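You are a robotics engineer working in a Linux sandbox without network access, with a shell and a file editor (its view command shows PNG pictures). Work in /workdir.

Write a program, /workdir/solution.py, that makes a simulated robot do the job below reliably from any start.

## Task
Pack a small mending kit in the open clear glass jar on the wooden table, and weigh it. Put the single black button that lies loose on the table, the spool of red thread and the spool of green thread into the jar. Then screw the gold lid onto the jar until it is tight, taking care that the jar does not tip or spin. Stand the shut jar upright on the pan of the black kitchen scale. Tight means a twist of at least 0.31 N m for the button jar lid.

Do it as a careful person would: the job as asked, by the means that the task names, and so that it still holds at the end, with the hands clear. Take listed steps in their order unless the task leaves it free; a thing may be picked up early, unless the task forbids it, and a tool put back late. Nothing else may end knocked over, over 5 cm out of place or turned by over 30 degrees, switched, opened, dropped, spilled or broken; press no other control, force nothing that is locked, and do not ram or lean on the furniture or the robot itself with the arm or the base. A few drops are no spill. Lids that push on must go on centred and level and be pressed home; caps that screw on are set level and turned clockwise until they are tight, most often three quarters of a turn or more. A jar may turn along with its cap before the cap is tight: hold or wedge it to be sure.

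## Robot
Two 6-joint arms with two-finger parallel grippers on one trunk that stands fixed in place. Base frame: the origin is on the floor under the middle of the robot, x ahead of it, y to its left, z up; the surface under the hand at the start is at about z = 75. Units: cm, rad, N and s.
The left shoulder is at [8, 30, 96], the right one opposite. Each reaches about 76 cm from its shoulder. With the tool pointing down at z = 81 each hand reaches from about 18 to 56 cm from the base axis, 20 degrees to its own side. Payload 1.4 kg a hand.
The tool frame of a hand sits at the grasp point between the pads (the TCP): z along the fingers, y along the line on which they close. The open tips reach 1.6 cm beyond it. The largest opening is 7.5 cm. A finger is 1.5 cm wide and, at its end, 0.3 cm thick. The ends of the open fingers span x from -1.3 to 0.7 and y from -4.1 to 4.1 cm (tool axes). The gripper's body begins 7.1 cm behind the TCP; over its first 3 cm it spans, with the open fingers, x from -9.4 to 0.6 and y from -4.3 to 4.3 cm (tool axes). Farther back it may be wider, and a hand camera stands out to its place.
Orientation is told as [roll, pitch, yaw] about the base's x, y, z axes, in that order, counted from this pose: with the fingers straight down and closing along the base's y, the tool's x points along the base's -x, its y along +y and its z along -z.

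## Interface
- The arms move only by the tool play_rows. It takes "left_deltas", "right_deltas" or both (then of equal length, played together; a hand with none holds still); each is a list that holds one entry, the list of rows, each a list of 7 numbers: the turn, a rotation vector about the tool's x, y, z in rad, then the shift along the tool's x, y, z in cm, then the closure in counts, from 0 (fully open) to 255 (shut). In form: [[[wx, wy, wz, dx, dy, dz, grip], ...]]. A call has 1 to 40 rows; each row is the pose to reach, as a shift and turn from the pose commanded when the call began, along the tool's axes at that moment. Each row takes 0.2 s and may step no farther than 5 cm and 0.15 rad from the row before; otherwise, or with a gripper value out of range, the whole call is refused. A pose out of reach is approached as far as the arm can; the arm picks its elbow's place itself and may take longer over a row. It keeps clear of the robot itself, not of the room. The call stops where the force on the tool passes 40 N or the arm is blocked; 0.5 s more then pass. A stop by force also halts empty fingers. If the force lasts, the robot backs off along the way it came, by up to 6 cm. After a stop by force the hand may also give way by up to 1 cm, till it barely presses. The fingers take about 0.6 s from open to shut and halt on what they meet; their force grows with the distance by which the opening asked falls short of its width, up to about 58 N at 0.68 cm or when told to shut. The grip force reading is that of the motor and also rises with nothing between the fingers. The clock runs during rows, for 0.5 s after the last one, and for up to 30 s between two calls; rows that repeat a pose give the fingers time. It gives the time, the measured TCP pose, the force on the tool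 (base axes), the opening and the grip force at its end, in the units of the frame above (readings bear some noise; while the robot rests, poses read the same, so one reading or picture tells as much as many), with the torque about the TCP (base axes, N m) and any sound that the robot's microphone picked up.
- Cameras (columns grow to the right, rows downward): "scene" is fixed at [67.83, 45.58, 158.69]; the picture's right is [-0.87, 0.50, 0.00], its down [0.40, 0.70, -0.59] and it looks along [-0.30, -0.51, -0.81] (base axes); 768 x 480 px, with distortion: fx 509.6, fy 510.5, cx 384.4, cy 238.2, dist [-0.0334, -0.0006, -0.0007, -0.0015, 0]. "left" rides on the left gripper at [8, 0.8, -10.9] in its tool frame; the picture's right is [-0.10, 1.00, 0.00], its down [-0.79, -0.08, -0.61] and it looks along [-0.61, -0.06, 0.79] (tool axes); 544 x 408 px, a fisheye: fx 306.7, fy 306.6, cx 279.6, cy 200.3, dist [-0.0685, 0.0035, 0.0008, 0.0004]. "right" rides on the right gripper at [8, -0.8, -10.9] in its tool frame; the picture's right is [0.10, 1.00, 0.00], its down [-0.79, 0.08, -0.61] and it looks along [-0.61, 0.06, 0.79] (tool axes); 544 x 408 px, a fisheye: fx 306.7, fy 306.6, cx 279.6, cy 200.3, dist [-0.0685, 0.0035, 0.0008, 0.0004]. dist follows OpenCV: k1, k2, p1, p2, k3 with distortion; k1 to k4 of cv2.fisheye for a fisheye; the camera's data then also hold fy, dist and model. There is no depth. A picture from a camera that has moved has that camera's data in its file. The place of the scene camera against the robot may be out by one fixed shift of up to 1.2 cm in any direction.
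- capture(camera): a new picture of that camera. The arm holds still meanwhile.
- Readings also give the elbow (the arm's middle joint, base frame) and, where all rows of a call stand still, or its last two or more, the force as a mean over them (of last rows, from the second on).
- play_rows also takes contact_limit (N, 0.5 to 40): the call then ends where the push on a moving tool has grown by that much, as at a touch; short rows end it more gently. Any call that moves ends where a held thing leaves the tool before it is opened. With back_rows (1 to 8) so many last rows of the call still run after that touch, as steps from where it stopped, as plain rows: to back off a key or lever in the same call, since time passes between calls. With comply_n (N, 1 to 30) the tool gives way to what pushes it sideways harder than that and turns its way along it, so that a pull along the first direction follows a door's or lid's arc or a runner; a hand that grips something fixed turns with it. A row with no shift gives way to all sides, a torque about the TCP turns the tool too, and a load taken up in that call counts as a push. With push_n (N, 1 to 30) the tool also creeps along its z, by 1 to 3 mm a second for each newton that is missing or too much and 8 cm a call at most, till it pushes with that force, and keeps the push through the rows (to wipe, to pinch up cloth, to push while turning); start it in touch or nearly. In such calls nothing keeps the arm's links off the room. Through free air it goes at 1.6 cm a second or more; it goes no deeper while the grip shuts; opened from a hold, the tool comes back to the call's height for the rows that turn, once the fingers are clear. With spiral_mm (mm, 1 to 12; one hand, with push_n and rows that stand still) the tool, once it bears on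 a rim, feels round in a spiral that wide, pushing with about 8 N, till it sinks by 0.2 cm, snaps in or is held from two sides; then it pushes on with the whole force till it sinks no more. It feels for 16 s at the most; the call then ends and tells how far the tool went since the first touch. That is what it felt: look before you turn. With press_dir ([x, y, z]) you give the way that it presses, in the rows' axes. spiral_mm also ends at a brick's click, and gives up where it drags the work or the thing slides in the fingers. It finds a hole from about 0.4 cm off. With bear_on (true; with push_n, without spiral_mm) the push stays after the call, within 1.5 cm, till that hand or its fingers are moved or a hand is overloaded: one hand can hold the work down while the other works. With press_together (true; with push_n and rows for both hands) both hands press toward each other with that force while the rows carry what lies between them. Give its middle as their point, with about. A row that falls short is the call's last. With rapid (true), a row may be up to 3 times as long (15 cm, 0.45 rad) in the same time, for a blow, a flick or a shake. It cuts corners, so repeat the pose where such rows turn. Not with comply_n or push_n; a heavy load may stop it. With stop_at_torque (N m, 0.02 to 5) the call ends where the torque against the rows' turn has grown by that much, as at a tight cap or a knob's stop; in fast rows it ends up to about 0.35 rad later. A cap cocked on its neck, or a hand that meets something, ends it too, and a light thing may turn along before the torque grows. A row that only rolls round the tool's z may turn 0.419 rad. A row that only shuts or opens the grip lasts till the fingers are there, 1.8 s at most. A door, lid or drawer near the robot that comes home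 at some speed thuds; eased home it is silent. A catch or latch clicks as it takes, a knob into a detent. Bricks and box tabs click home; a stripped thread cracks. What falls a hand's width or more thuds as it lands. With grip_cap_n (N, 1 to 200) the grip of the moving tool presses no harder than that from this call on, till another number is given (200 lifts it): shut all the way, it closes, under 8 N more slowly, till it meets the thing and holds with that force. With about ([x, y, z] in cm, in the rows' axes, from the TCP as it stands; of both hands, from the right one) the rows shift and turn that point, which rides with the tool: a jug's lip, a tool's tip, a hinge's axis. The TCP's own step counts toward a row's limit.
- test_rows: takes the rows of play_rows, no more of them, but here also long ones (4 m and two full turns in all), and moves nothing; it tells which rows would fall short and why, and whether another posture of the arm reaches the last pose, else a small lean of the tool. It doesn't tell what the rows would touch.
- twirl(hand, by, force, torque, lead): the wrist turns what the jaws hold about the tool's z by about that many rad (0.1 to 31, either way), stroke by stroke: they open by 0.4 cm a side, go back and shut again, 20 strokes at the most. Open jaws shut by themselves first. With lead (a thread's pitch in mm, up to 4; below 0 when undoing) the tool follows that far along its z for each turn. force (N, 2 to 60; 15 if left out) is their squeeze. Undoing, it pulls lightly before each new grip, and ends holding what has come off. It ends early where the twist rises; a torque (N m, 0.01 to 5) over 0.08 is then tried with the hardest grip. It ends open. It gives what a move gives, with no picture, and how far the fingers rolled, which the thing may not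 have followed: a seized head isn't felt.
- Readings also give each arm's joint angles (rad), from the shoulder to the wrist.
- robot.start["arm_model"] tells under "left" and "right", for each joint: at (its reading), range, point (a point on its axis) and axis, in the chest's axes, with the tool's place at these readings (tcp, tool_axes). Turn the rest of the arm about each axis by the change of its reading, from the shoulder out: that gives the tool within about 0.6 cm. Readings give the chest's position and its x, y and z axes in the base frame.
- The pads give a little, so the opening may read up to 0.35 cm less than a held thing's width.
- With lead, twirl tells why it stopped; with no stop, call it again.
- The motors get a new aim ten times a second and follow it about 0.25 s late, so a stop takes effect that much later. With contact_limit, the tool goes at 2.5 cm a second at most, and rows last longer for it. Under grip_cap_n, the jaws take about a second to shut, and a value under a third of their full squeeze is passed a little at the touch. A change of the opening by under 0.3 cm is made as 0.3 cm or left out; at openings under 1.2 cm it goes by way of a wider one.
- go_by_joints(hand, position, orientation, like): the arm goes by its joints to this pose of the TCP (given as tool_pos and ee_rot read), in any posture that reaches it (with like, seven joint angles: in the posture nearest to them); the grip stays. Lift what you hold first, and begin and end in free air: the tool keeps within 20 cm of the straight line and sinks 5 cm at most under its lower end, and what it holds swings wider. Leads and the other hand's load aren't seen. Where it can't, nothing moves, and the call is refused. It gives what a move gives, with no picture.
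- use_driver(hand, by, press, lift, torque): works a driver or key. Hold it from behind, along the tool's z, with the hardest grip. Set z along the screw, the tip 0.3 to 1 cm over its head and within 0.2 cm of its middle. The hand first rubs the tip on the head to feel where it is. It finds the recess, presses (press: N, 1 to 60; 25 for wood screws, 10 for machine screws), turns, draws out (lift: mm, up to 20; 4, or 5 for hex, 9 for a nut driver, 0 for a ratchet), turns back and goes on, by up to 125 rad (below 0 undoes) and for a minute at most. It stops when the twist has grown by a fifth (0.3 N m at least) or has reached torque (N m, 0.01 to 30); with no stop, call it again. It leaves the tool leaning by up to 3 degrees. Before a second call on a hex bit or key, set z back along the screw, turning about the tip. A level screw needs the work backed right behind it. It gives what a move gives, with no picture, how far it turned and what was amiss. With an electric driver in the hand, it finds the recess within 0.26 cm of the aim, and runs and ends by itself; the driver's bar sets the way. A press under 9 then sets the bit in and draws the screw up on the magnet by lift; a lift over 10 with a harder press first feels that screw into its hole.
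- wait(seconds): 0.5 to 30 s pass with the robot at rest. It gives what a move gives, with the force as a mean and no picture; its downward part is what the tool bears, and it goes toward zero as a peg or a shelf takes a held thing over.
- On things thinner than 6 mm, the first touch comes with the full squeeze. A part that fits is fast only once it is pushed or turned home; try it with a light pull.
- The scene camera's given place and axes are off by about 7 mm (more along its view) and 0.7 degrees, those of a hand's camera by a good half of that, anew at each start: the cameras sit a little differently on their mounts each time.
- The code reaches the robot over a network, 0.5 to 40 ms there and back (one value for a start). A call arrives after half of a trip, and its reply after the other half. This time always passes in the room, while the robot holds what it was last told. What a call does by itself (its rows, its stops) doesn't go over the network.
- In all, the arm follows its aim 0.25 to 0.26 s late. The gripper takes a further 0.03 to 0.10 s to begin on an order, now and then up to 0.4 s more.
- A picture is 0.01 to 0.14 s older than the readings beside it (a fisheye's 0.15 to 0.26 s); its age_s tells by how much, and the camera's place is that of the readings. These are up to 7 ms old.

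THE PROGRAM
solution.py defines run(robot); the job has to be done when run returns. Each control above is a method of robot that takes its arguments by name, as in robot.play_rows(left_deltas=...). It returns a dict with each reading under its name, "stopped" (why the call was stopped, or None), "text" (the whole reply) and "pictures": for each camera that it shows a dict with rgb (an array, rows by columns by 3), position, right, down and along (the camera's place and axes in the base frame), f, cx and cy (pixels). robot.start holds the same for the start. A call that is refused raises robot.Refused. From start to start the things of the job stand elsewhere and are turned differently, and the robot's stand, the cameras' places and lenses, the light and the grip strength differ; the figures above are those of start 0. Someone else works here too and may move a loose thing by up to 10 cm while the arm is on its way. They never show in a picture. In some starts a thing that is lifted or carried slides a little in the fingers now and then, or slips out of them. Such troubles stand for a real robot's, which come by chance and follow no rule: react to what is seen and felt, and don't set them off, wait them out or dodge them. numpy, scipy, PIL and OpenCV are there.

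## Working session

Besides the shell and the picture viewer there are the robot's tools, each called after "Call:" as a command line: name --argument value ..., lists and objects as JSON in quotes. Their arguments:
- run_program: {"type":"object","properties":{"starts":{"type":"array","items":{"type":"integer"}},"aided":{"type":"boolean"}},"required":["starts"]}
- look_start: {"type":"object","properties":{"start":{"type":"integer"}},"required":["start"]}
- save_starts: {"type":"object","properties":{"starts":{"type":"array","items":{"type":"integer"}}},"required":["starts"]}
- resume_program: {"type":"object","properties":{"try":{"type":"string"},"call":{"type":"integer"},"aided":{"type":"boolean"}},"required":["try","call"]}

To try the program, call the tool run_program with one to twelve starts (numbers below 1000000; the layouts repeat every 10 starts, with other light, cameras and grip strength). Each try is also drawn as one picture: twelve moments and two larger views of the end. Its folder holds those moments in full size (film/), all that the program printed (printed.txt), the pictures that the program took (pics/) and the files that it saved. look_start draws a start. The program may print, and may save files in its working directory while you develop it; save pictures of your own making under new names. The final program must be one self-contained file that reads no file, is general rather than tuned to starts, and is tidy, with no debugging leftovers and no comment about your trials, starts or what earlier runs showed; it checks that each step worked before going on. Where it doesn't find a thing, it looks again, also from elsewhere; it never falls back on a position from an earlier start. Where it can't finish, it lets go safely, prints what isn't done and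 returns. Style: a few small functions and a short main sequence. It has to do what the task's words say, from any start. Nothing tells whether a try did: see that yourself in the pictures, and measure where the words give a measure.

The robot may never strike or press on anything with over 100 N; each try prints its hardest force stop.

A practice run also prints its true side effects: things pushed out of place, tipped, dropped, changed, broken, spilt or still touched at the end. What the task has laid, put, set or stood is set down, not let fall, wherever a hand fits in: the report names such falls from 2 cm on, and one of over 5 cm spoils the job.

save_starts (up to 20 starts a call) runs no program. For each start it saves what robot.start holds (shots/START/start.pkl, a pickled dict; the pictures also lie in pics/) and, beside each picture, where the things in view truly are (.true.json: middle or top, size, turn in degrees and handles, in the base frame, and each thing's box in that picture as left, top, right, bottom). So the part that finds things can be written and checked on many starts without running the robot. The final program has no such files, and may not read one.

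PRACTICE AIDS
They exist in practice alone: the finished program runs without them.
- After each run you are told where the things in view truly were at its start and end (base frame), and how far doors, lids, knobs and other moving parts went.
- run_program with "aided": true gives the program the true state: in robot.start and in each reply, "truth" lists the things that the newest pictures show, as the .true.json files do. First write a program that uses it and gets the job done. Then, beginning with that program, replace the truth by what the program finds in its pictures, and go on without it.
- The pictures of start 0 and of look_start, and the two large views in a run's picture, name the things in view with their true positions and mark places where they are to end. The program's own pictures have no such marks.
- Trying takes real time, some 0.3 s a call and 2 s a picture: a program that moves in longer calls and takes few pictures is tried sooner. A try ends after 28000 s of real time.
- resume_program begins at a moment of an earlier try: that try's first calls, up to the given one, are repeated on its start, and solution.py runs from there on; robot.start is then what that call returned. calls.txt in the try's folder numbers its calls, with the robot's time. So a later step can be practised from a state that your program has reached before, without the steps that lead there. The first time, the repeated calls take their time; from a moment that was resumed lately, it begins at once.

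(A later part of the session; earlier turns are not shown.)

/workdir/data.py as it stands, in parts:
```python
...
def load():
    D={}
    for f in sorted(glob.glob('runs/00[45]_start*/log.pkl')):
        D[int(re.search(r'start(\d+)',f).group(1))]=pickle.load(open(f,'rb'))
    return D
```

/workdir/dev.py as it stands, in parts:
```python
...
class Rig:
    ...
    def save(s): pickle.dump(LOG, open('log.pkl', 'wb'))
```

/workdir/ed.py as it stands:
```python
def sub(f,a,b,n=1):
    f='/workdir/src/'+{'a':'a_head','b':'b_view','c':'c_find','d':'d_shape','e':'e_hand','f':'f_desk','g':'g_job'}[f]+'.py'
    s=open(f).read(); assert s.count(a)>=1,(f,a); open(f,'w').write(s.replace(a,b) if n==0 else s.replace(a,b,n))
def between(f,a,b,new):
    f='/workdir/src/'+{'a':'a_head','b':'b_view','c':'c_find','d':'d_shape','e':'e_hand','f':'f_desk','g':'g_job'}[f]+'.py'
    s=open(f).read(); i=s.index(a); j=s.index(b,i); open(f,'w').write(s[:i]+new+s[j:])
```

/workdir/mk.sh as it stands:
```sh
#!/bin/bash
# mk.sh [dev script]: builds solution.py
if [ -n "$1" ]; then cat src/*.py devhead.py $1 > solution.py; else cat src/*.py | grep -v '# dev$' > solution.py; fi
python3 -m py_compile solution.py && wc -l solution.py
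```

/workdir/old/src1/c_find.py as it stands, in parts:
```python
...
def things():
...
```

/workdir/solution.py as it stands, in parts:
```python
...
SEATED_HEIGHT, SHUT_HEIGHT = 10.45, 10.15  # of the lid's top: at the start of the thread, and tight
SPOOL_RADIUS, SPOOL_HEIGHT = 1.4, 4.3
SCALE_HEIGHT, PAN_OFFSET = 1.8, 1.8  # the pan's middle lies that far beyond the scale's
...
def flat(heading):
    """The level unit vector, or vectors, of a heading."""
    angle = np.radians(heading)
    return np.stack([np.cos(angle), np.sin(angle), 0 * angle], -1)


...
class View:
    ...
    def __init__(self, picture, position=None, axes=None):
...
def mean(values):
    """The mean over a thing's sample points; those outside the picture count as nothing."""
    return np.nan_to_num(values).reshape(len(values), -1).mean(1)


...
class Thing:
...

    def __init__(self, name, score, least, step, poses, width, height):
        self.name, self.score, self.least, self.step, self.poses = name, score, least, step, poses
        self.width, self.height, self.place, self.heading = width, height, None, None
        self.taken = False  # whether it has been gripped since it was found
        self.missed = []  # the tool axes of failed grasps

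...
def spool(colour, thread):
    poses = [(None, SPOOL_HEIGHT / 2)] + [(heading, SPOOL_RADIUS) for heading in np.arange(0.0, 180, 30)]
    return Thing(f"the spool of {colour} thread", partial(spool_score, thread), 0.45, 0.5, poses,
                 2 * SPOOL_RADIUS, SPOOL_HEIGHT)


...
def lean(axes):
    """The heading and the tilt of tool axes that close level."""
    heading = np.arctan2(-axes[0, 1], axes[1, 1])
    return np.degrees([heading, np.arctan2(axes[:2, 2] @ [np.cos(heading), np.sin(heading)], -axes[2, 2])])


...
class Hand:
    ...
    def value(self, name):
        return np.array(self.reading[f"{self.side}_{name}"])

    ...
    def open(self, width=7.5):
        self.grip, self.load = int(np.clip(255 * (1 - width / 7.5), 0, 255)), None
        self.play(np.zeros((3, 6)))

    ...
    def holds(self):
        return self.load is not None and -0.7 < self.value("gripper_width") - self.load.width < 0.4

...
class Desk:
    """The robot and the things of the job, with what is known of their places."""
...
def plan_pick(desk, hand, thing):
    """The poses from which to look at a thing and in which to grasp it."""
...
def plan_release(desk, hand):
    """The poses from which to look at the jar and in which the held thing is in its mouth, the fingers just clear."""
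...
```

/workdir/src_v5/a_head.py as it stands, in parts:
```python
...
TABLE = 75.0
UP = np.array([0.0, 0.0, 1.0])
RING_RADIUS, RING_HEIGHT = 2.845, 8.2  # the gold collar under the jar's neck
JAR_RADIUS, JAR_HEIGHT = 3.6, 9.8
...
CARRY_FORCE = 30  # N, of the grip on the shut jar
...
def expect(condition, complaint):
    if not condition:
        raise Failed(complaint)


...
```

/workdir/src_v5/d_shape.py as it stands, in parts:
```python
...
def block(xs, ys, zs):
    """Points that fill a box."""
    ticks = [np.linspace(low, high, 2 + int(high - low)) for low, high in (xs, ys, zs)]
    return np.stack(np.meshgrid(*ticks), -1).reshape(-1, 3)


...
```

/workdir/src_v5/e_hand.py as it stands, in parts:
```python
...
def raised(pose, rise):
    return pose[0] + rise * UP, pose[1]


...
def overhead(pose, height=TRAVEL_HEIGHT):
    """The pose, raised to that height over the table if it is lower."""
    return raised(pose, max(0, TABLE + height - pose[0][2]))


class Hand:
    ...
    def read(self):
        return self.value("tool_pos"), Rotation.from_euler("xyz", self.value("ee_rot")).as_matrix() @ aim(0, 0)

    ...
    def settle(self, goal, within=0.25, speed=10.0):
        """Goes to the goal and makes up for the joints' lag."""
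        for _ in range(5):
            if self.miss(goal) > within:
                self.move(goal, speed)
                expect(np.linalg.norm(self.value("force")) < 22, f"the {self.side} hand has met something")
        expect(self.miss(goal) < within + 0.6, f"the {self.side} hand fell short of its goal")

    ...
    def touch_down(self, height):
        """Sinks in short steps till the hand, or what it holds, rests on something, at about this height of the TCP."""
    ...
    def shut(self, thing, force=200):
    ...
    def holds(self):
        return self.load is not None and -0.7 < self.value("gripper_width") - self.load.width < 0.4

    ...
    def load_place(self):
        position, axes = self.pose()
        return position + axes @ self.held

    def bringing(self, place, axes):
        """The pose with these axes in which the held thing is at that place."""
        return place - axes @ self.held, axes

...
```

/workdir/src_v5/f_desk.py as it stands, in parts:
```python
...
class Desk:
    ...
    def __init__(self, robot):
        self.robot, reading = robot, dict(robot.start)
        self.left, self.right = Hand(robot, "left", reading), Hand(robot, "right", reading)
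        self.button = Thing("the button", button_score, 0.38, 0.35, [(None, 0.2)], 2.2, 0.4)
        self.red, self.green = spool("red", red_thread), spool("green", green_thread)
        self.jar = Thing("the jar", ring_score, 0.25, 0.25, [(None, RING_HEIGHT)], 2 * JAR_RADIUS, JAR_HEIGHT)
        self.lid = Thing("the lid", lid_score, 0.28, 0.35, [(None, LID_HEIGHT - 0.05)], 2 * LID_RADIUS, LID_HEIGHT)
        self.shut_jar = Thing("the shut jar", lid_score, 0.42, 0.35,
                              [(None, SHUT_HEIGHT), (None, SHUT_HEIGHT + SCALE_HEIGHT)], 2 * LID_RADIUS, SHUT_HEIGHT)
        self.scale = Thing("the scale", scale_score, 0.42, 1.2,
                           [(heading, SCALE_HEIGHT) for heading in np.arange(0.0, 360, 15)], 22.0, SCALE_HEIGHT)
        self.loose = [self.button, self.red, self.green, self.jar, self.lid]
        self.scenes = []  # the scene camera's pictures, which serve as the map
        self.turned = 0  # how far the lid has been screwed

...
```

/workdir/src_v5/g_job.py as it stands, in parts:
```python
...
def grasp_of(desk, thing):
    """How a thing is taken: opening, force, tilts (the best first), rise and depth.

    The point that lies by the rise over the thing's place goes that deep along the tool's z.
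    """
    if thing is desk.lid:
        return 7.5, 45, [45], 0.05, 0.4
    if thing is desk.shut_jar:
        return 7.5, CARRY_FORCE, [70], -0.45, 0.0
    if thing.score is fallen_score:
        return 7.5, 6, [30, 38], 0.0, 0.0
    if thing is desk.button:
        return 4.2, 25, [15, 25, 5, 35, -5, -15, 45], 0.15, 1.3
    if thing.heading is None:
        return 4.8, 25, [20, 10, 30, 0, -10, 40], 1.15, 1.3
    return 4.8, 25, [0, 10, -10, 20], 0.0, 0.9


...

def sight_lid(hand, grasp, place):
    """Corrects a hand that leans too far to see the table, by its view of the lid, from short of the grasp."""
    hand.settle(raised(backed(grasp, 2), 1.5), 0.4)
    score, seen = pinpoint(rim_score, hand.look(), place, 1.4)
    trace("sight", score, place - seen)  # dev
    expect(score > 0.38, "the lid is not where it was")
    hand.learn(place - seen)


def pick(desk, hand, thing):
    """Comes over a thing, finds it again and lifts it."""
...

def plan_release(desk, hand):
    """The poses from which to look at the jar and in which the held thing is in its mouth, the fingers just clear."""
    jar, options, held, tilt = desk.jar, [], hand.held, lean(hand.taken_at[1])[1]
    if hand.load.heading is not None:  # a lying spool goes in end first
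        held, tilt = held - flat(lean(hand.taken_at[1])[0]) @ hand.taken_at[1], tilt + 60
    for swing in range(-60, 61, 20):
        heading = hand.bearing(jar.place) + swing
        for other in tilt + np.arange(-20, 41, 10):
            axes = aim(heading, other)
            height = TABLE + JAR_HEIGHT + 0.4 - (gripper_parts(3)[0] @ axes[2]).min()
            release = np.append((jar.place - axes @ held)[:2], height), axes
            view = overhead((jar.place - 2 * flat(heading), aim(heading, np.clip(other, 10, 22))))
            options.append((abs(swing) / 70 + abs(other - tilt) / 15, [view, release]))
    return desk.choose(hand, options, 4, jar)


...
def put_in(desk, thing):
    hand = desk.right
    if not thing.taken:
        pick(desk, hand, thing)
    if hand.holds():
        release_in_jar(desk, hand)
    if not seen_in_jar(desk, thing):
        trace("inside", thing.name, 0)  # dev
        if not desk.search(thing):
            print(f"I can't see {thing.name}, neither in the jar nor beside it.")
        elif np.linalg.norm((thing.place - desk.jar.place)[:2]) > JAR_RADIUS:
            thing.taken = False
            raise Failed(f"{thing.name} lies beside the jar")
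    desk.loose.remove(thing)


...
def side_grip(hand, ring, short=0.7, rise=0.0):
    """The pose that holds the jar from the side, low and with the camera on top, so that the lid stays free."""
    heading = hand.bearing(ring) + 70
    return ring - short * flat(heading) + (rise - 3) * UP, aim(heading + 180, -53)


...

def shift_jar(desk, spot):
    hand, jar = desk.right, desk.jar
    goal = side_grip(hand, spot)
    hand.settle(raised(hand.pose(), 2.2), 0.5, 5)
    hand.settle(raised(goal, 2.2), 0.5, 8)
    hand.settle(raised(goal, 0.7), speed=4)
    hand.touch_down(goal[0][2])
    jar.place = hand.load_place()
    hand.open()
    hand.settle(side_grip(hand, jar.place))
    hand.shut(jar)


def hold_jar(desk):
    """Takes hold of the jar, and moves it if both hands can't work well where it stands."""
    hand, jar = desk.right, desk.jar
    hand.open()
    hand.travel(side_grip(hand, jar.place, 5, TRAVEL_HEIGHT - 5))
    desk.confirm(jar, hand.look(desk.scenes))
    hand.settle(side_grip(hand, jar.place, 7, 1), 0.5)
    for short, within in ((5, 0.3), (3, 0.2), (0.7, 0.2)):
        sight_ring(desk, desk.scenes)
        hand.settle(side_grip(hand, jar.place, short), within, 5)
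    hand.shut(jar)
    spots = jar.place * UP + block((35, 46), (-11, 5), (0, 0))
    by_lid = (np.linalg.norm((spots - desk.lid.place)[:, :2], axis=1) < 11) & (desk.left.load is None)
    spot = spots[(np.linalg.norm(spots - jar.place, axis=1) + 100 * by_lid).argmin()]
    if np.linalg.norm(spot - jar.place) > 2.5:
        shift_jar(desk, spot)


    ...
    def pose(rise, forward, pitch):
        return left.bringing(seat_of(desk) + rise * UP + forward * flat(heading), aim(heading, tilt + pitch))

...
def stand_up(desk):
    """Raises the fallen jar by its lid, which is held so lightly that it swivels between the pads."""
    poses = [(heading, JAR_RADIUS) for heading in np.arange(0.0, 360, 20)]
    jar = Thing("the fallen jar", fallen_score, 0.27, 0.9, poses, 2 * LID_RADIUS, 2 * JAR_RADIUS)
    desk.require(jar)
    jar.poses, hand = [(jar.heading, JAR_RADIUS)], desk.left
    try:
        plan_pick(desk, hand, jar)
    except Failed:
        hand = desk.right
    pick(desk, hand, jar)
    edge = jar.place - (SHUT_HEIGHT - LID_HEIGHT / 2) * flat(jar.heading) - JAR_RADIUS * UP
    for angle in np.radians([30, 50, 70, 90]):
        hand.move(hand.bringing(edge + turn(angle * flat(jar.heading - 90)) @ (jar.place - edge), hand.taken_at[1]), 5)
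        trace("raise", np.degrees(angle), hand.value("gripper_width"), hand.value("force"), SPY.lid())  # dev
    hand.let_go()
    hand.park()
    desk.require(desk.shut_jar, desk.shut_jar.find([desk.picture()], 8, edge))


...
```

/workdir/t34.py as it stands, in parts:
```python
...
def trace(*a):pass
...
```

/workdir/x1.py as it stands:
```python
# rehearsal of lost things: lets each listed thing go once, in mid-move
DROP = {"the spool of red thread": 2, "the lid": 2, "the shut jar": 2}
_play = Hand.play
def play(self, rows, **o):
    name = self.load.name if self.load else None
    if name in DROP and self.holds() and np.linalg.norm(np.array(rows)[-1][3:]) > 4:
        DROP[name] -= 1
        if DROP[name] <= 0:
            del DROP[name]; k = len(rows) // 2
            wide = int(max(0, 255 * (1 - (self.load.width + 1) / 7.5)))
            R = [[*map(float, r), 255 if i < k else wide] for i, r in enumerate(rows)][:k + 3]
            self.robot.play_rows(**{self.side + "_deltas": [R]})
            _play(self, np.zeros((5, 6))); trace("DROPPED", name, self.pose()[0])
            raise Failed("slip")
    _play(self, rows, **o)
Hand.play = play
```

View /workdir/runs/036_start102/film.png

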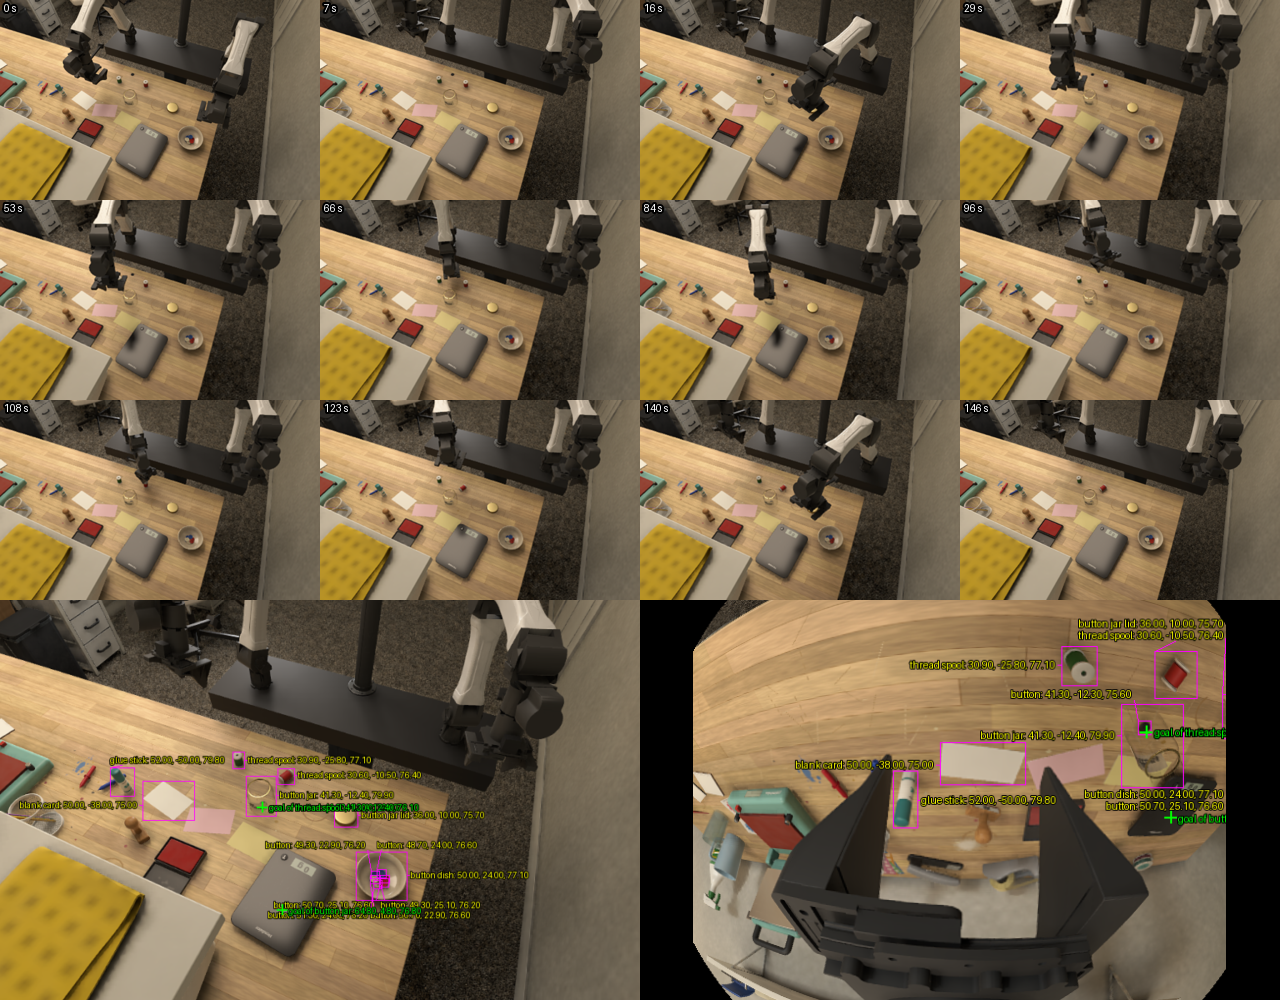

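```bash
cd /workdir && cat > /tmp/e5.py <<'EOF'
import sys; sys.path.insert(0,'/workdir')
from ed import *
sub('a','SPOOL_RADIUS, SPOOL_HEIGHT = 1.4, 4.3','SPOOL_RADIUS, SPOOL_HEIGHT, SPOOL_WAIST = 1.4, 4.3, 1.7')
sub('c','def __init__(self, name, score, least, step, poses, width, height):','def __init__(self, name, score, least, step, poses, width, height, waist=None):')
sub('c','self.width, self.height, self.place, self.heading = width, height, None, None','self.width, self.height, self.waist = width, height, waist or width\n        self.place = self.heading = None')
sub('c','                 2 * SPOOL_RADIUS, SPOOL_HEIGHT)','                 2 * SPOOL_RADIUS, SPOOL_HEIGHT, SPOOL_WAIST)')
sub('e','return self.load is not None and -0.7 < self.value("gripper_width") - self.load.width < 0.4','return self.load is not None and self.load.waist - 0.7 < self.value("gripper_width") < self.load.width + 0.4')
EOF
python3 /tmp/e5.py && ./mk.sh && cp solution.py /tmp/sol.py && cat > t36.py <<'EOF'
# how often a lying spool near the jar can be picked and released (kinematics and clearance only)
import sys,pickle,numpy as np; sys.path.insert(0,'/tmp')
import sol
from sol import *
class R:
    start=pickle.load(open('shots/102/start.pkl','rb'))
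    def test_rows(s,**k): return {'text':'ok'}
g0=sol.grasp_of
for tilts in ([0,10,-10,20],[0,10,-10,20,30],[0,10,-10,20,30,40,-20]):
    sol.grasp_of=lambda d,t:(*g0(d,t)[:2],tilts,*g0(d,t)[3:])
    rng=np.random.default_rng(1); ok=[];rel=[]
    for i in range(70):
        d=Desk(R()); d.jar.place=np.array([rng.uniform(35,47),rng.uniform(-12,5),83.2]); d.loose=[d.jar,d.red]
        p=d.jar.place+rng.uniform(6,18)*flat(rng.uniform(0,360)); p[2]=76.4; p[0]=max(p[0],22)
        d.red.place,d.red.heading=p,rng.uniform(0,180); h=d.right
        try: g=sol.plan_pick(d,h,d.red)[-1]
        except Failed: ok.append(0); continue
        ok.append(1); h.load,h.taken_at,h.held=d.red,g,(p-g[0])@g[1]
        try: rel.append(lean(sol.plan_release(d,h)[1][1])[1]-lean(g[1])[1])
        except Failed: rel.append(-1)
    print(tilts,np.mean(ok),dict(zip(*[x.tolist() for x in np.unique(np.round(rel),return_counts=True)])))
EOF
timeout 550 python3 t36.py
```

```text
1147 solution.py
[0, 10, -10, 20] 0.6285714285714286 {60.0: 44}
[0, 10, -10, 20, 30] 0.6857142857142857 {50.0: 7, 60.0: 41}
[0, 10, -10, 20, 30, 40, -20] 0.7428571428571429 {40.0: 9, 50.0: 3, 60.0: 40}
```

```bash
cd /workdir && python3 - <<'EOF'
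from ed import *
sub('g','return 4.8, 25, [0, 10, -10, 20], 0.0, 0.9','return 4.8, 25, [0, 10, -10, 20, -20, 30, 40], 0.0, 0.9')
EOF
sed 's/^DROP = .*/DROP = {"the spool of red thread": 2}/' x1.py > x5.py && cat >> x5.py <<'EOF'
def set_lid(desk): pass
def screw(desk): pass
def weigh(desk): pass
EOF
./mk.sh x5.py
```

```text
1238 solution.py
```

Call:
run_program --starts '[102,113,118]' --aided true

```text
start 102: the program ran to its end; ended at 252 s after 172 calls; force stops 0; side effects: none; picture: runs/037_start102/film.png
truly, at the start (base frame, cm): button middle [22.4, -21.6, 75.2], turned 33.0 degrees; button jar middle [41.3, -12.4, 79.9], turned 83.0 degrees; thread spool middle [27.6, -9.9, 77.1], turned -178.0 degrees; thread spool middle [30.9, -25.8, 77.1], turned -11.0 degrees; kitchen scale pan top [64.8, 4.8, 76.8], turned -96.0 degrees; button middle [48.7, 24.0, 76.6], turned 116.0 degrees; button middle [49.3, 25.1, 76.2], turned 5.0 degrees; button middle [48.7, 24.0, 75.9], turned 180.0 degrees; button dish middle [50.0, 24.0, 77.1], turned -180.0 degrees; button middle [50.7, 25.1, 76.6], turned 79.0 degrees; button middle [49.3, 22.9, 76.2], turned -69.0 degrees; button middle [50.7, 22.9, 76.6], turned 42.0 degrees; button middle [51.3, 24.0, 76.2], turned -32.0 degrees; blank card middle [50.0, -38.0, 75.0], turned -102.0 degrees; blank card middle [51.2, -23.5, 75.0], turned -71.0 degrees; button jar lid middle [36.0, 10.0, 75.7], turned -180.0 degrees
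truly, at the end (base frame, cm): button middle [41.5, -12.0, 75.6], turned -3.0 degrees; button jar middle [41.3, -12.4, 79.9], turned 83.0 degrees; thread spool middle [42.2, -12.0, 76.8], turned -154.0 degrees; thread spool middle [40.4, -12.9, 79.1], turned -44.0 degrees; kitchen scale pan top [64.8, 4.8, 76.8], turned -96.0 degrees; blank card middle [50.0, -38.0, 75.0], turned -102.0 degrees; glue stick middle [52.0, -50.0, 79.8], turned -180.0 degrees; button middle [48.7, 24.0, 76.6], turned 116.0 degrees; button middle [49.3, 25.1, 76.2], turned 5.0 degrees; button middle [48.7, 24.0, 75.9], turned 180.0 degrees; button dish middle [50.0, 24.0, 77.1], turned -180.0 degrees; button middle [50.7, 25.1, 76.6], turned 79.0 degrees; button middle [49.3, 22.9, 76.2], turned -69.0 degrees; button middle [50.7, 22.9, 76.6], turned 42.0 degrees; button middle [51.3, 24.0, 76.2], turned -32.0 degrees; button jar lid middle [36.0, 10.0, 75.7], turned -180.0 degrees
truly, parts that move: kitchen scale tare button slides from 0 (shut) to 2 (open) mm: -0 at the start, -0 to -0 on the way, -0 at the end

start 113: the program ran to its end; ended at 275 s after 191 calls; force stops 0; side effects: none; picture: runs/037_start113/film.png
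truly, at the start (base frame, cm): button middle [19.1, -1.9, 75.2], turned -65.0 degrees; button jar middle [37.2, 3.3, 79.9], turned -161.0 degrees; thread spool middle [35.5, -12.1, 77.1], turned -161.0 degrees; thread spool middle [35.0, -27.3, 77.1], turned -86.0 degrees; kitchen scale pan top [64.8, 14.8, 76.8], turned -96.0 degrees; button middle [48.7, 34.0, 76.6], turned 116.0 degrees; button jar lid middle [36.0, 20.0, 75.7], turned -180.0 degrees; button middle [49.3, 32.9, 76.2], turned -69.0 degrees; button middle [48.7, 34.0, 75.9], turned 180.0 degrees; button dish middle [50.0, 34.0, 77.1], turned -180.0 degrees; blank card middle [50.0, -28.0, 75.0], turned -102.0 degrees; button middle [50.7, 32.9, 76.6], turned 42.0 degrees; button middle [49.3, 35.1, 76.2], turned 5.0 degrees; button middle [50.7, 35.1, 76.6], turned 79.0 degrees; glue stick middle [52.0, -40.0, 79.8], turned -180.0 degrees; button middle [51.3, 34.0, 76.2], turned -32.0 degrees
truly, at the end (base frame, cm): button middle [35.9, 1.7, 75.6], turned -24.0 degrees; button jar middle [37.3, 3.4, 79.9], turned -161.0 degrees; thread spool middle [35.6, 3.6, 77.8], turned -90.0 degrees; thread spool middle [37.6, 3.4, 82.0], turned -47.0 degrees; kitchen scale pan top [64.8, 14.8, 76.8], turned -96.0 degrees; button jar lid middle [36.0, 20.0, 75.7], turned -180.0 degrees; button middle [48.7, 34.0, 76.6], turned 116.0 degrees; button middle [48.7, 34.0, 75.9], turned 180.0 degrees; button middle [49.3, 35.1, 76.2], turned 5.0 degrees; button middle [49.3, 32.9, 76.2], turned -69.0 degrees; button dish middle [50.0, 34.0, 77.1], turned -180.0 degrees; button middle [50.7, 35.1, 76.6], turned 79.0 degrees; button middle [50.7, 32.9, 76.6], turned 42.0 degrees; button middle [50.7, 32.9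, 75.9], turned -143.0 degrees; glue stick middle [52.0, -40.0, 79.8], turned -180.0 degrees; button middle [51.3, 34.0, 76.2], turned -32.0 degrees
truly, parts that move: kitchen scale tare button slides from 0 (shut) to 2 (open) mm: -0 at the start, -0 to -0 on the way, -0 at the end

start 118: the program ran to its end; ended at 158 s after 138 calls; force stops 0; side effects: none; picture: runs/037_start118/film.png
truly, at the start (base frame, cm): button middle [22.0, 7.5, 75.2], turned 132.0 degrees; button jar middle [35.1, 6.7, 79.9], turned -80.0 degrees; thread spool middle [31.7, -23.3, 77.1], turned -35.0 degrees; thread spool middle [22.4, -17.2, 77.1], turned -28.0 degrees; kitchen scale pan top [64.8, 14.8, 76.8], turned -96.0 degrees; button middle [48.7, 34.0, 76.6], turned 116.0 degrees; button middle [49.3, 32.9, 76.2], turned -69.0 degrees; button jar lid middle [36.0, 20.0, 75.7], turned -180.0 degrees; button middle [48.7, 34.0, 75.9], turned 180.0 degrees; button dish middle [50.0, 34.0, 77.1], turned -180.0 degrees; button middle [50.7, 32.9, 76.6], turned 42.0 degrees; button middle [49.3, 35.1, 76.2], turned 5.0 degrees; blank card middle [50.0, -28.0, 75.0], turned -102.0 degrees; button middle [50.7, 35.1, 76.6], turned 79.0 degrees; button middle [51.3, 34.0, 76.2], turned -32.0 degrees; glue stick middle [52.0, -40.0, 79.8], turned -180.0 degrees
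truly, at the end (base frame, cm): button middle [35.3, 6.7, 75.6], turned -174.0 degrees; button jar middle [35.1, 6.7, 79.9], turned -80.0 degrees; thread spool middle [41.2, 0.7, 76.4], turned -45.0 degrees; thread spool middle [22.4, -17.2, 77.1], turned -28.0 degrees; kitchen scale pan top [64.8, 14.8, 76.8], turned -96.0 degrees; button jar lid middle [36.0, 20.0, 75.7], turned -180.0 degrees; button middle [48.7, 34.0, 76.6], turned 116.0 degrees; button middle [48.7, 34.0, 75.9], turned 180.0 degrees; button middle [49.3, 35.1, 76.2], turned 5.0 degrees; button dish middle [50.0, 34.0, 77.1], turned -180.0 degrees; button middle [49.3, 32.9, 76.2], turned -69.0 degrees; button middle [50.7, 35.1, 76.6], turned 79.0 degrees; glue stick middle [52.0, -40.0, 79.8], turned -180.0 degrees; button middle [50.7, 32.9, 76.6], turned 42.0 degrees; button middle [50.7, 32.9, 75.9], turned -143.0 degrees; button middle [51.3, 34.0, 76.2], turned -32.0 degrees
truly, parts that move: kitchen scale tare button slides from 0 (shut) to 2 (open) mm: -0 at the start, -0 to -0 on the way, -0 at the end
Stopped: there is no room to get at the spool of red thread. Not done: put the spool of red thread into the jar; put the spool of green thread into the jar; set the lid on the jar; screw it tight; stand the jar on the scale.
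```

```bash
cd /workdir && cat > /tmp/e6.py <<'EOF'
import sys; sys.path.insert(0,'/workdir')
from ed import *
between('g','def shift_jar(desk, spot):','def hold_jar(desk):','')
sub('g','''    spots = jar.place * UP + block((35, 46), (-11, 5), (0, 0))
''','''    spots = jar_spots(desk)
''')
sub('g','''        shift_jar(desk, spot)
''','''        shift_jar(desk, side_grip(hand, spot), 2.2)
        hand.settle(side_grip(hand, jar.place))
        hand.shut(jar)
''')
sub('g','''def plan_release(desk, hand):''','''def jar_spots(desk):
    """The places at which both hands can work well on the jar."""
    return desk.jar.place * UP + block((35, 46), (-11, 5), (0, 0))


def shift_jar(desk, goal, lift):
    hand = desk.right
    hand.settle(overhead(hand.pose(), goal[0][2] - TABLE + lift), 0.5, 5)
    hand.settle(raised(goal, lift), 0.5, 8)
    hand.settle(raised(goal, 0.7), speed=4)
    hand.touch_down(goal[0][2])
    desk.jar.place = hand.load_place()
    hand.open()


def make_room(desk, thing):
    """Takes the jar by its neck and stands it farther from the other things."""
    hand, jar, spots = desk.right, desk.jar, jar_spots(desk)
    gaps = [np.linalg.norm((spots - other.place)[:, :2], axis=1) for other in desk.loose if other is not jar]
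    spot = spots[np.min(gaps, 0).argmax()]
    expect(np.linalg.norm(spot - jar.place) > 3, f"there is no room to get at {thing.name}")
    if not hand.holds():
        pick(desk, hand, jar)
    shift_jar(desk, hand.bringing(spot, hand.taken_at[1]), 5)


def plan_release(desk, hand):''')
sub('g','''    if not thing.taken:
        pick(desk, hand, thing)
    if hand.holds():
        release''','''    if not thing.taken:
        if hand.load is desk.jar or not can_pick(desk, hand, thing):
            make_room(desk, thing)
        pick(desk, hand, thing)
    if hand.holds():
        release''')
sub('g','''def sight_lid(hand''','''def can_pick(desk, hand, thing):
    with suppress(Failed):
        plan_pick(desk, hand, thing)
        return True
    return False


def sight_lid(hand''')
sub('g','''    jar.poses, hand = [(jar.heading, JAR_RADIUS)], desk.left
    try:
        plan_pick(desk, hand, jar)
    except Failed:
        hand = desk.right
''','''    jar.poses = [(jar.heading, JAR_RADIUS)]
    hand = desk.left if can_pick(desk, desk.left, jar) else desk.right
''')
sub('g','''    if thing is desk.shut_jar:
        return''','''    if thing is desk.jar:
        return 7.5, CARRY_FORCE, [30, 20, 40], 0.3, 0.3
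    if thing is desk.shut_jar:
        return''')
sub('f','''[(None, RING_HEIGHT)], 2 * JAR_RADIUS, JAR_HEIGHT)''','''[(None, RING_HEIGHT)],
                         2 * JAR_RADIUS, JAR_HEIGHT, 2 * RING_RADIUS)''')
EOF
python3 /tmp/e6.py && ./mk.sh x5.py && sed -n '/^def hold_jar/,/^def see_lid/p' src/g_job.py
cat > x6.py <<'EOF'

# rehearsal: the jar is moved aside before the red spool, wherever that stands
_can, ONCE = can_pick, []
def can_pick(desk, hand, thing):
    if thing is desk.red and not ONCE:
        ONCE.append(1); return False
    return _can(desk, hand, thing)
EOF
```

```text
1262 solution.py
def hold_jar(desk):
    """Takes hold of the jar, and moves it if both hands can't work well where it stands."""
    hand, jar = desk.right, desk.jar
    hand.open()
    hand.travel(side_grip(hand, jar.place, 5, TRAVEL_HEIGHT - 5))
    desk.confirm(jar, hand.look(desk.scenes))
    hand.settle(side_grip(hand, jar.place, 7, 1), 0.5)
    for short, within in ((5, 0.3), (3, 0.2), (0.7, 0.2)):
        sight_ring(desk, desk.scenes)
        hand.settle(side_grip(hand, jar.place, short), within, 5)
    hand.shut(jar)
    spots = jar_spots(desk)
    by_lid = (np.linalg.norm((spots - desk.lid.place)[:, :2], axis=1) < 11) & (desk.left.load is None)
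    spot = spots[(np.linalg.norm(spots - jar.place, axis=1) + 100 * by_lid).argmin()]
    if np.linalg.norm(spot - jar.place) > 2.5:
        shift_jar(desk, side_grip(hand, spot), 2.2)
        hand.settle(side_grip(hand, jar.place))
        hand.shut(jar)


def see_lid(desk, expected, reach, pitches=(0,)):
```

Call:
run_program --starts '[118,114]' --aided true

```text
start 118: the program ran to its end; ended at 261 s after 222 calls; force stops 0; side effects: none; picture: runs/038_start118/film.png
truly, at the start (base frame, cm): button middle [22.0, 7.5, 75.2], turned 132.0 degrees; button jar middle [35.1, 6.7, 79.9], turned -80.0 degrees; thread spool middle [31.7, -23.3, 77.1], turned -35.0 degrees; thread spool middle [22.4, -17.2, 77.1], turned -28.0 degrees; kitchen scale pan top [64.8, 14.8, 76.8], turned -96.0 degrees; button middle [48.7, 34.0, 76.6], turned 116.0 degrees; button middle [49.3, 32.9, 76.2], turned -69.0 degrees; button jar lid middle [36.0, 20.0, 75.7], turned -180.0 degrees; button middle [48.7, 34.0, 75.9], turned 180.0 degrees; button dish middle [50.0, 34.0, 77.1], turned -180.0 degrees; button middle [50.7, 32.9, 76.6], turned 42.0 degrees; button middle [49.3, 35.1, 76.2], turned 5.0 degrees; blank card middle [50.0, -28.0, 75.0], turned -102.0 degrees; button middle [50.7, 35.1, 76.6], turned 79.0 degrees; button middle [51.3, 34.0, 76.2], turned -32.0 degrees; glue stick middle [52.0, -40.0, 79.8], turned -180.0 degrees
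truly, at the end (base frame, cm): button jar middle [35.1, 6.7, 79.9], turned -80.0 degrees; thread spool middle [35.1, 7.6, 76.8], turned -95.0 degrees; thread spool middle [35.1, 5.3, 77.7], turned 4.0 degrees; kitchen scale pan top [64.8, 14.8, 76.8], turned -96.0 degrees; button jar lid middle [36.0, 20.0, 75.7], turned -180.0 degrees; button middle [48.7, 34.0, 76.6], turned 116.0 degrees; button middle [48.7, 34.0, 75.9], turned 180.0 degrees; button middle [49.3, 35.1, 76.2], turned 5.0 degrees; button dish middle [50.0, 34.0, 77.1], turned -180.0 degrees; glue stick middle [52.0, -40.0, 79.8], turned -180.0 degrees; button middle [49.3, 32.9, 76.2], turned -69.0 degrees; button middle [50.7, 35.1, 76.6], turned 79.0 degrees; button middle [50.7, 32.9, 76.6], turned 42.0 degrees; button middle [50.7, 32.9, 75.9], turned -143.0 degrees; button middle [51.3, 34.0, 76.2], turned -32.0 degrees; blank card middle [50.0, -28.0, 75.0], turned -102.0 degrees
truly, parts that move: kitchen scale tare button slides from 0 (shut) to 2 (open) mm: -0 at the start, -0 to -0 on the way, -0 at the end
I can't see the spool of green thread, neither in the jar nor beside it.

start 114: the program ran to its end; ended at 255 s after 173 calls; force stops 0; side effects: none; picture: runs/038_start114/film.png
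truly, at the start (base frame, cm): button middle [37.1, -3.4, 75.2], turned -117.0 degrees; button jar middle [40.3, -10.2, 79.9], turned 172.0 degrees; thread spool middle [37.5, -20.5, 77.1], turned 94.0 degrees; thread spool middle [47.5, -20.5, 77.1], turned -18.0 degrees; kitchen scale pan top [69.8, 9.8, 76.8], turned -96.0 degrees; button middle [53.7, 29.0, 76.6], turned 116.0 degrees; button middle [53.7, 29.0, 75.9], turned 180.0 degrees; button middle [54.3, 30.1, 76.2], turned 5.0 degrees; button middle [54.3, 27.9, 76.2], turned -69.0 degrees; button dish middle [55.0, 29.0, 77.1], turned -180.0 degrees; button jar lid middle [41.0, 15.0, 75.7], turned -180.0 degrees; button middle [55.7, 30.1, 76.6], turned 79.0 degrees; button middle [55.7, 27.9, 76.6], turned 42.0 degrees; blank card middle [55.0, -33.0, 75.0], turned -102.0 degrees; button middle [56.3, 29.0, 76.2], turned -32.0 degrees; glue stick middle [57.0, -45.0, 79.8], turned -180.0 degrees
truly, at the end (base frame, cm): button middle [41.3, -11.8, 75.6], turned 143.0 degrees; button jar middle [40.3, -10.2, 79.9], turned 172.0 degrees; thread spool middle [39.8, -9.7, 76.8], turned 131.0 degrees; thread spool middle [40.6, -10.8, 78.0], turned 19.0 degrees; kitchen scale pan top [69.8, 9.8, 76.8], turned -96.0 degrees; button jar lid middle [41.0, 15.0, 75.7], turned -180.0 degrees; button middle [53.7, 29.0, 76.6], turned 116.0 degrees; button middle [53.7, 29.0, 75.9], turned 180.0 degrees; button middle [54.3, 30.1, 76.2], turned 5.0 degrees; button dish middle [55.0, 29.0, 77.1], turned -180.0 degrees; button middle [54.3, 27.9, 76.2], turned -69.0 degrees; glue stick middle [57.0, -45.0, 79.8], turned -180.0 degrees; button middle [55.7, 30.1, 76.6], turned 79.0 degrees; button middle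 [55.7, 27.9, 76.6], turned 42.0 degrees; blank card middle [55.0, -33.0, 75.0], turned -102.0 degrees; button middle [55.7, 27.9, 75.9], turned -143.0 degrees
truly, parts that move: kitchen scale tare button slides from 0 (shut) to 2 (open) mm: -0 at the start, -0 to -0 on the way, -0 at the end; label printer power button slides from 0 (shut) to 2 (open) mm: -0 at the start, -0 to -0 on the way, -0 at the end
```

```bash
cd /workdir && grep -n 'greenness\|inside\|green thread' runs/038_start118/trace.txt | tail -8 | cut -c1-130; python3 - <<'EOF'
import pickle,re,numpy as np
from PIL import Image
T=open('runs/038_start118/trace.txt').read().split('\n'); L=pickle.load(open('runs/038_start118/log.pkl','rb'))
n=[int(l.split()[0][1:]) for l in T if 'greenness' in l][-1]
caps=[i for i in range(n-1,len(L)) if L[i]['name']=='capture']
ims=[Image.fromarray(list(L[i]['r']['pictures'].values())[0]['rgb']).resize((544,408)) for i in caps[:6]]
W=Image.new('RGB',(544*3,408*2))
for k,im in enumerate(ims): W.paste(im,(544*(k%3),408*(k//3)))
W.save('v/a.png')
EOF
./mk.sh x6.py
```

```text
89:#156 t172 find the spool of green thread 0.00 [23.61 -18.87 77.15] None 1.50
90:#156 t172 find the spool of green thread 0.00 [33.11 -9.37 77.15] None 11
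106:#175 t200 greenness [-0.48 -0.44 -0.02 0.07 0.09]
107:#175 t200 STEP put the spool of green thread into the jar
114:#182 t208 find the spool of green thread 0.79 [22.87 -18.19 77.15] None 2.50
128:#201 t233 greenness [-0.42 -0.36 -0.02 0.06 0.08]
129:#201 t233 inside the spool of green thread 0
139:#222 t261 find the spool of green thread 0.34 [34.67 3.65 77.15] None 42
1250 solution.py
```

View /workdir/v/a.png

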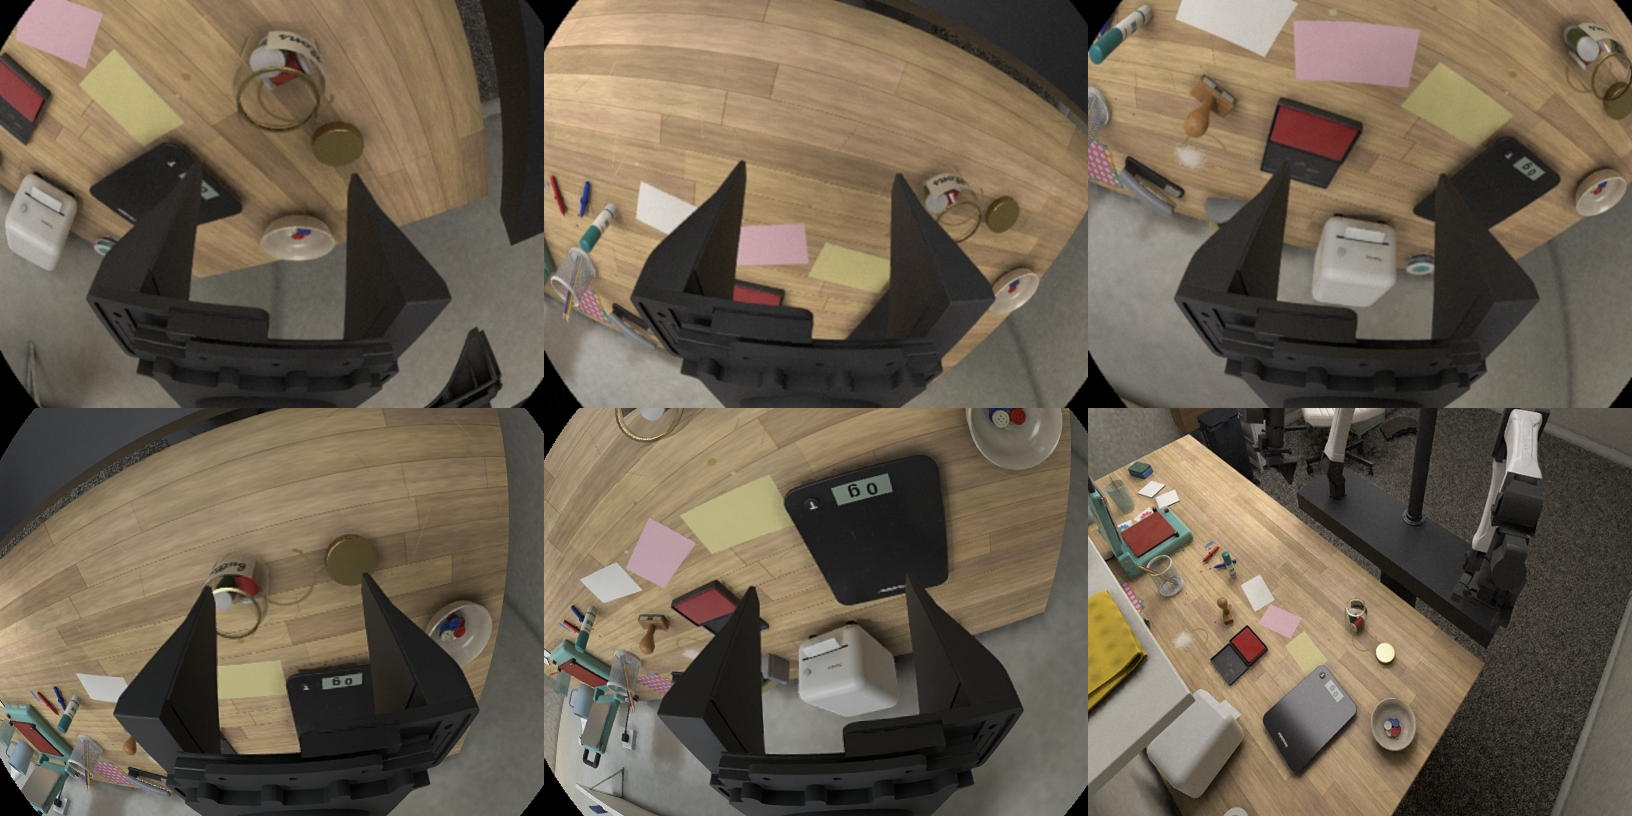

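Call:
run_program --starts '[118,102,109]' --aided true

```text
start 118: the program ran to its end; ended at 422 s after 347 calls; force stops 0; side effects: none; picture: runs/039_start118/film.png
truly, at the start (base frame, cm): button middle [22.0, 7.5, 75.2], turned 132.0 degrees; button jar middle [35.1, 6.7, 79.9], turned -80.0 degrees; thread spool middle [31.7, -23.3, 77.1], turned -35.0 degrees; thread spool middle [22.4, -17.2, 77.1], turned -28.0 degrees; kitchen scale pan top [64.8, 14.8, 76.8], turned -96.0 degrees; button middle [48.7, 34.0, 76.6], turned 116.0 degrees; button middle [49.3, 32.9, 76.2], turned -69.0 degrees; button jar lid middle [36.0, 20.0, 75.7], turned -180.0 degrees; button middle [48.7, 34.0, 75.9], turned 180.0 degrees; button dish middle [50.0, 34.0, 77.1], turned -180.0 degrees; button middle [50.7, 32.9, 76.6], turned 42.0 degrees; button middle [49.3, 35.1, 76.2], turned 5.0 degrees; blank card middle [50.0, -28.0, 75.0], turned -102.0 degrees; button middle [50.7, 35.1, 76.6], turned 79.0 degrees; button middle [51.3, 34.0, 76.2], turned -32.0 degrees; glue stick middle [52.0, -40.0, 79.8], turned -180.0 degrees
truly, at the end (base frame, cm): button middle [64.0, 14.3, 77.4], turned -141.0 degrees; button jar middle [65.0, 14.1, 81.7], turned -50.0 degrees; thread spool middle [66.5, 14.1, 79.5], turned 11.0 degrees; thread spool middle [64.5, 13.9, 83.7], turned 12.0 degrees; kitchen scale pan top [64.8, 14.8, 76.8], turned -96.0 degrees; button middle [48.7, 34.0, 76.6], turned 116.0 degrees; button middle [49.3, 35.1, 76.2], turned 5.0 degrees; button dish middle [50.0, 34.0, 77.1], turned -180.0 degrees; button middle [49.3, 32.9, 76.2], turned -69.0 degrees; button middle [50.7, 35.1, 76.6], turned 79.0 degrees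; glue stick middle [52.0, -40.0, 79.8], turned -180.0 degrees; button middle [50.7, 32.9, 76.6], turned 42.0 degrees; button middle [51.3, 34.0, 76.2], turned -32.0 degrees; blank card middle [50.0, -28.0, 75.0], turned -102.0 degrees; plotter pen middle [51.7, -46.4, 75.8], turned -103.0 degrees; plotter pen middle [52.9, -54.6, 75.8], turned 96.0 degrees
truly, parts that move: kitchen scale tare button slides from 0 (shut) to 2 (open) mm: -0 at the start, -0 to -0 on the way, -0 at the end; label printer power button slides from 0 (shut) to 2 (open) mm: -0 at the start, -0 to -0 on the way, -0 at the end

start 102: the program ran to its end; ended at 426 s after 312 calls; force stops 0; side effects: none; picture: runs/039_start102/film.png
truly, at the start (base frame, cm): button middle [22.4, -21.6, 75.2], turned 33.0 degrees; button jar middle [41.3, -12.4, 79.9], turned 83.0 degrees; thread spool middle [27.6, -9.9, 77.1], turned -178.0 degrees; thread spool middle [30.9, -25.8, 77.1], turned -11.0 degrees; kitchen scale pan top [64.8, 4.8, 76.8], turned -96.0 degrees; button middle [48.7, 24.0, 76.6], turned 116.0 degrees; button middle [49.3, 25.1, 76.2], turned 5.0 degrees; button middle [48.7, 24.0, 75.9], turned 180.0 degrees; button dish middle [50.0, 24.0, 77.1], turned -180.0 degrees; button middle [50.7, 25.1, 76.6], turned 79.0 degrees; button middle [49.3, 22.9, 76.2], turned -69.0 degrees; button middle [50.7, 22.9, 76.6], turned 42.0 degrees; button middle [51.3, 24.0, 76.2], turned -32.0 degrees; blank card middle [50.0, -38.0, 75.0], turned -102.0 degrees; blank card middle [51.2, -23.5, 75.0], turned -71.0 degrees; button jar lid middle [36.0, 10.0, 75.7], turned -180.0 degrees
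truly, at the end (base frame, cm): button middle [65.0, 4.4, 77.4], turned 53.0 degrees; button jar middle [64.6, 4.4, 81.7], turned 108.0 degrees; thread spool middle [63.3, 3.8, 79.6], turned 149.0 degrees; thread spool middle [64.9, 4.8, 83.9], turned 23.0 degrees; kitchen scale pan top [64.8, 4.8, 76.8], turned -96.0 degrees; blank card middle [50.0, -38.0, 75.0], turned -102.0 degrees; button middle [48.7, 24.0, 76.6], turned 116.0 degrees; button middle [49.3, 25.1, 76.2], turned 5.0 degrees; glue stick middle [52.0, -50.0, 79.8], turned -180.0 degrees; button dish middle [50.0, 24.0, 77.1], turned -180.0 degrees; button middle [50.7, 25.1, 76.6], turned 79.0 degrees; button middle [49.3, 22.9, 76.2], turned -69.0 degrees; button middle [50.7, 22.9, 76.6], turned 42.0 degrees; button middle [51.3, 24.0, 76.2], turned -32.0 degrees; blank card middle [51.2, -23.5, 75.0], turned -71.0 degrees; plotter pen middle [51.7, -56.4, 75.8], turned -103.0 degrees
truly, parts that move: kitchen scale tare button slides from 0 (shut) to 2 (open) mm: -0 at the start, -0 to -0 on the way, -0 at the end; label printer power button slides from 0 (shut) to 2 (open) mm: -0 at the start, -0 to -0 on the way, -0 at the end

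start 109: the program ran to its end; ended at 361 s after 277 calls; force stops 0; side effects: none; picture: runs/039_start109/film.png
truly, at the start (base frame, cm): button middle [28.3, 1.9, 75.2], turned -17.0 degrees; button jar middle [47.1, -2.9, 79.9], turned 115.0 degrees; thread spool middle [35.5, -20.1, 77.1], turned 89.0 degrees; thread spool middle [23.1, -26.9, 77.1], turned 86.0 degrees; kitchen scale pan top [69.8, 9.8, 76.8], turned -96.0 degrees; button middle [53.7, 29.0, 76.6], turned 116.0 degrees; button middle [53.7, 29.0, 75.9], turned 180.0 degrees; button middle [54.3, 30.1, 76.2], turned 5.0 degrees; button middle [54.3, 27.9, 76.2], turned -69.0 degrees; button dish middle [55.0, 29.0, 77.1], turned -180.0 degrees; button jar lid middle [41.0, 15.0, 75.7], turned -180.0 degrees; button middle [55.7, 30.1, 76.6], turned 79.0 degrees; button middle [55.7, 27.9, 76.6], turned 42.0 degrees; blank card middle [55.0, -33.0, 75.0], turned -102.0 degrees; button middle [56.3, 29.0, 76.2], turned -32.0 degrees; blank card middle [56.2, -18.5, 75.0], turned -71.0 degrees
truly, at the end (base frame, cm): button middle [69.9, 9.1, 77.4], turned 8.0 degrees; button jar middle [70.0, 9.4, 81.7], turned 147.0 degrees; thread spool middle [70.8, 8.7, 78.6], turned 137.0 degrees; thread spool middle [69.4, 10.1, 80.9], turned 100.0 degrees; kitchen scale pan top [69.8, 9.8, 76.8], turned -96.0 degrees; button middle [53.7, 29.0, 76.6], turned 116.0 degrees; button dish middle [55.0, 29.0, 77.1], turned -180.0 degrees; button middle [55.7, 30.1, 76.6], turned 79.0 degrees; glue stick middle [57.0, -45.0, 79.8], turned -180.0 degrees; button middle [55.7, 27.9, 76.6], turned 42.0 degrees; blank card middle [55.0, -33.0, 75.0], turned -102.0 degrees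; plotter pen middle [56.7, -51.4, 75.8], turned -103.0 degrees
truly, parts that move: kitchen scale tare button slides from 0 (shut) to 2 (open) mm: -0 at the start, -0 to -0 on the way, -0 at the end; label printer power button slides from 0 (shut) to 2 (open) mm: -0 at the start, -0 to -0 on the way, -0 at the end
```

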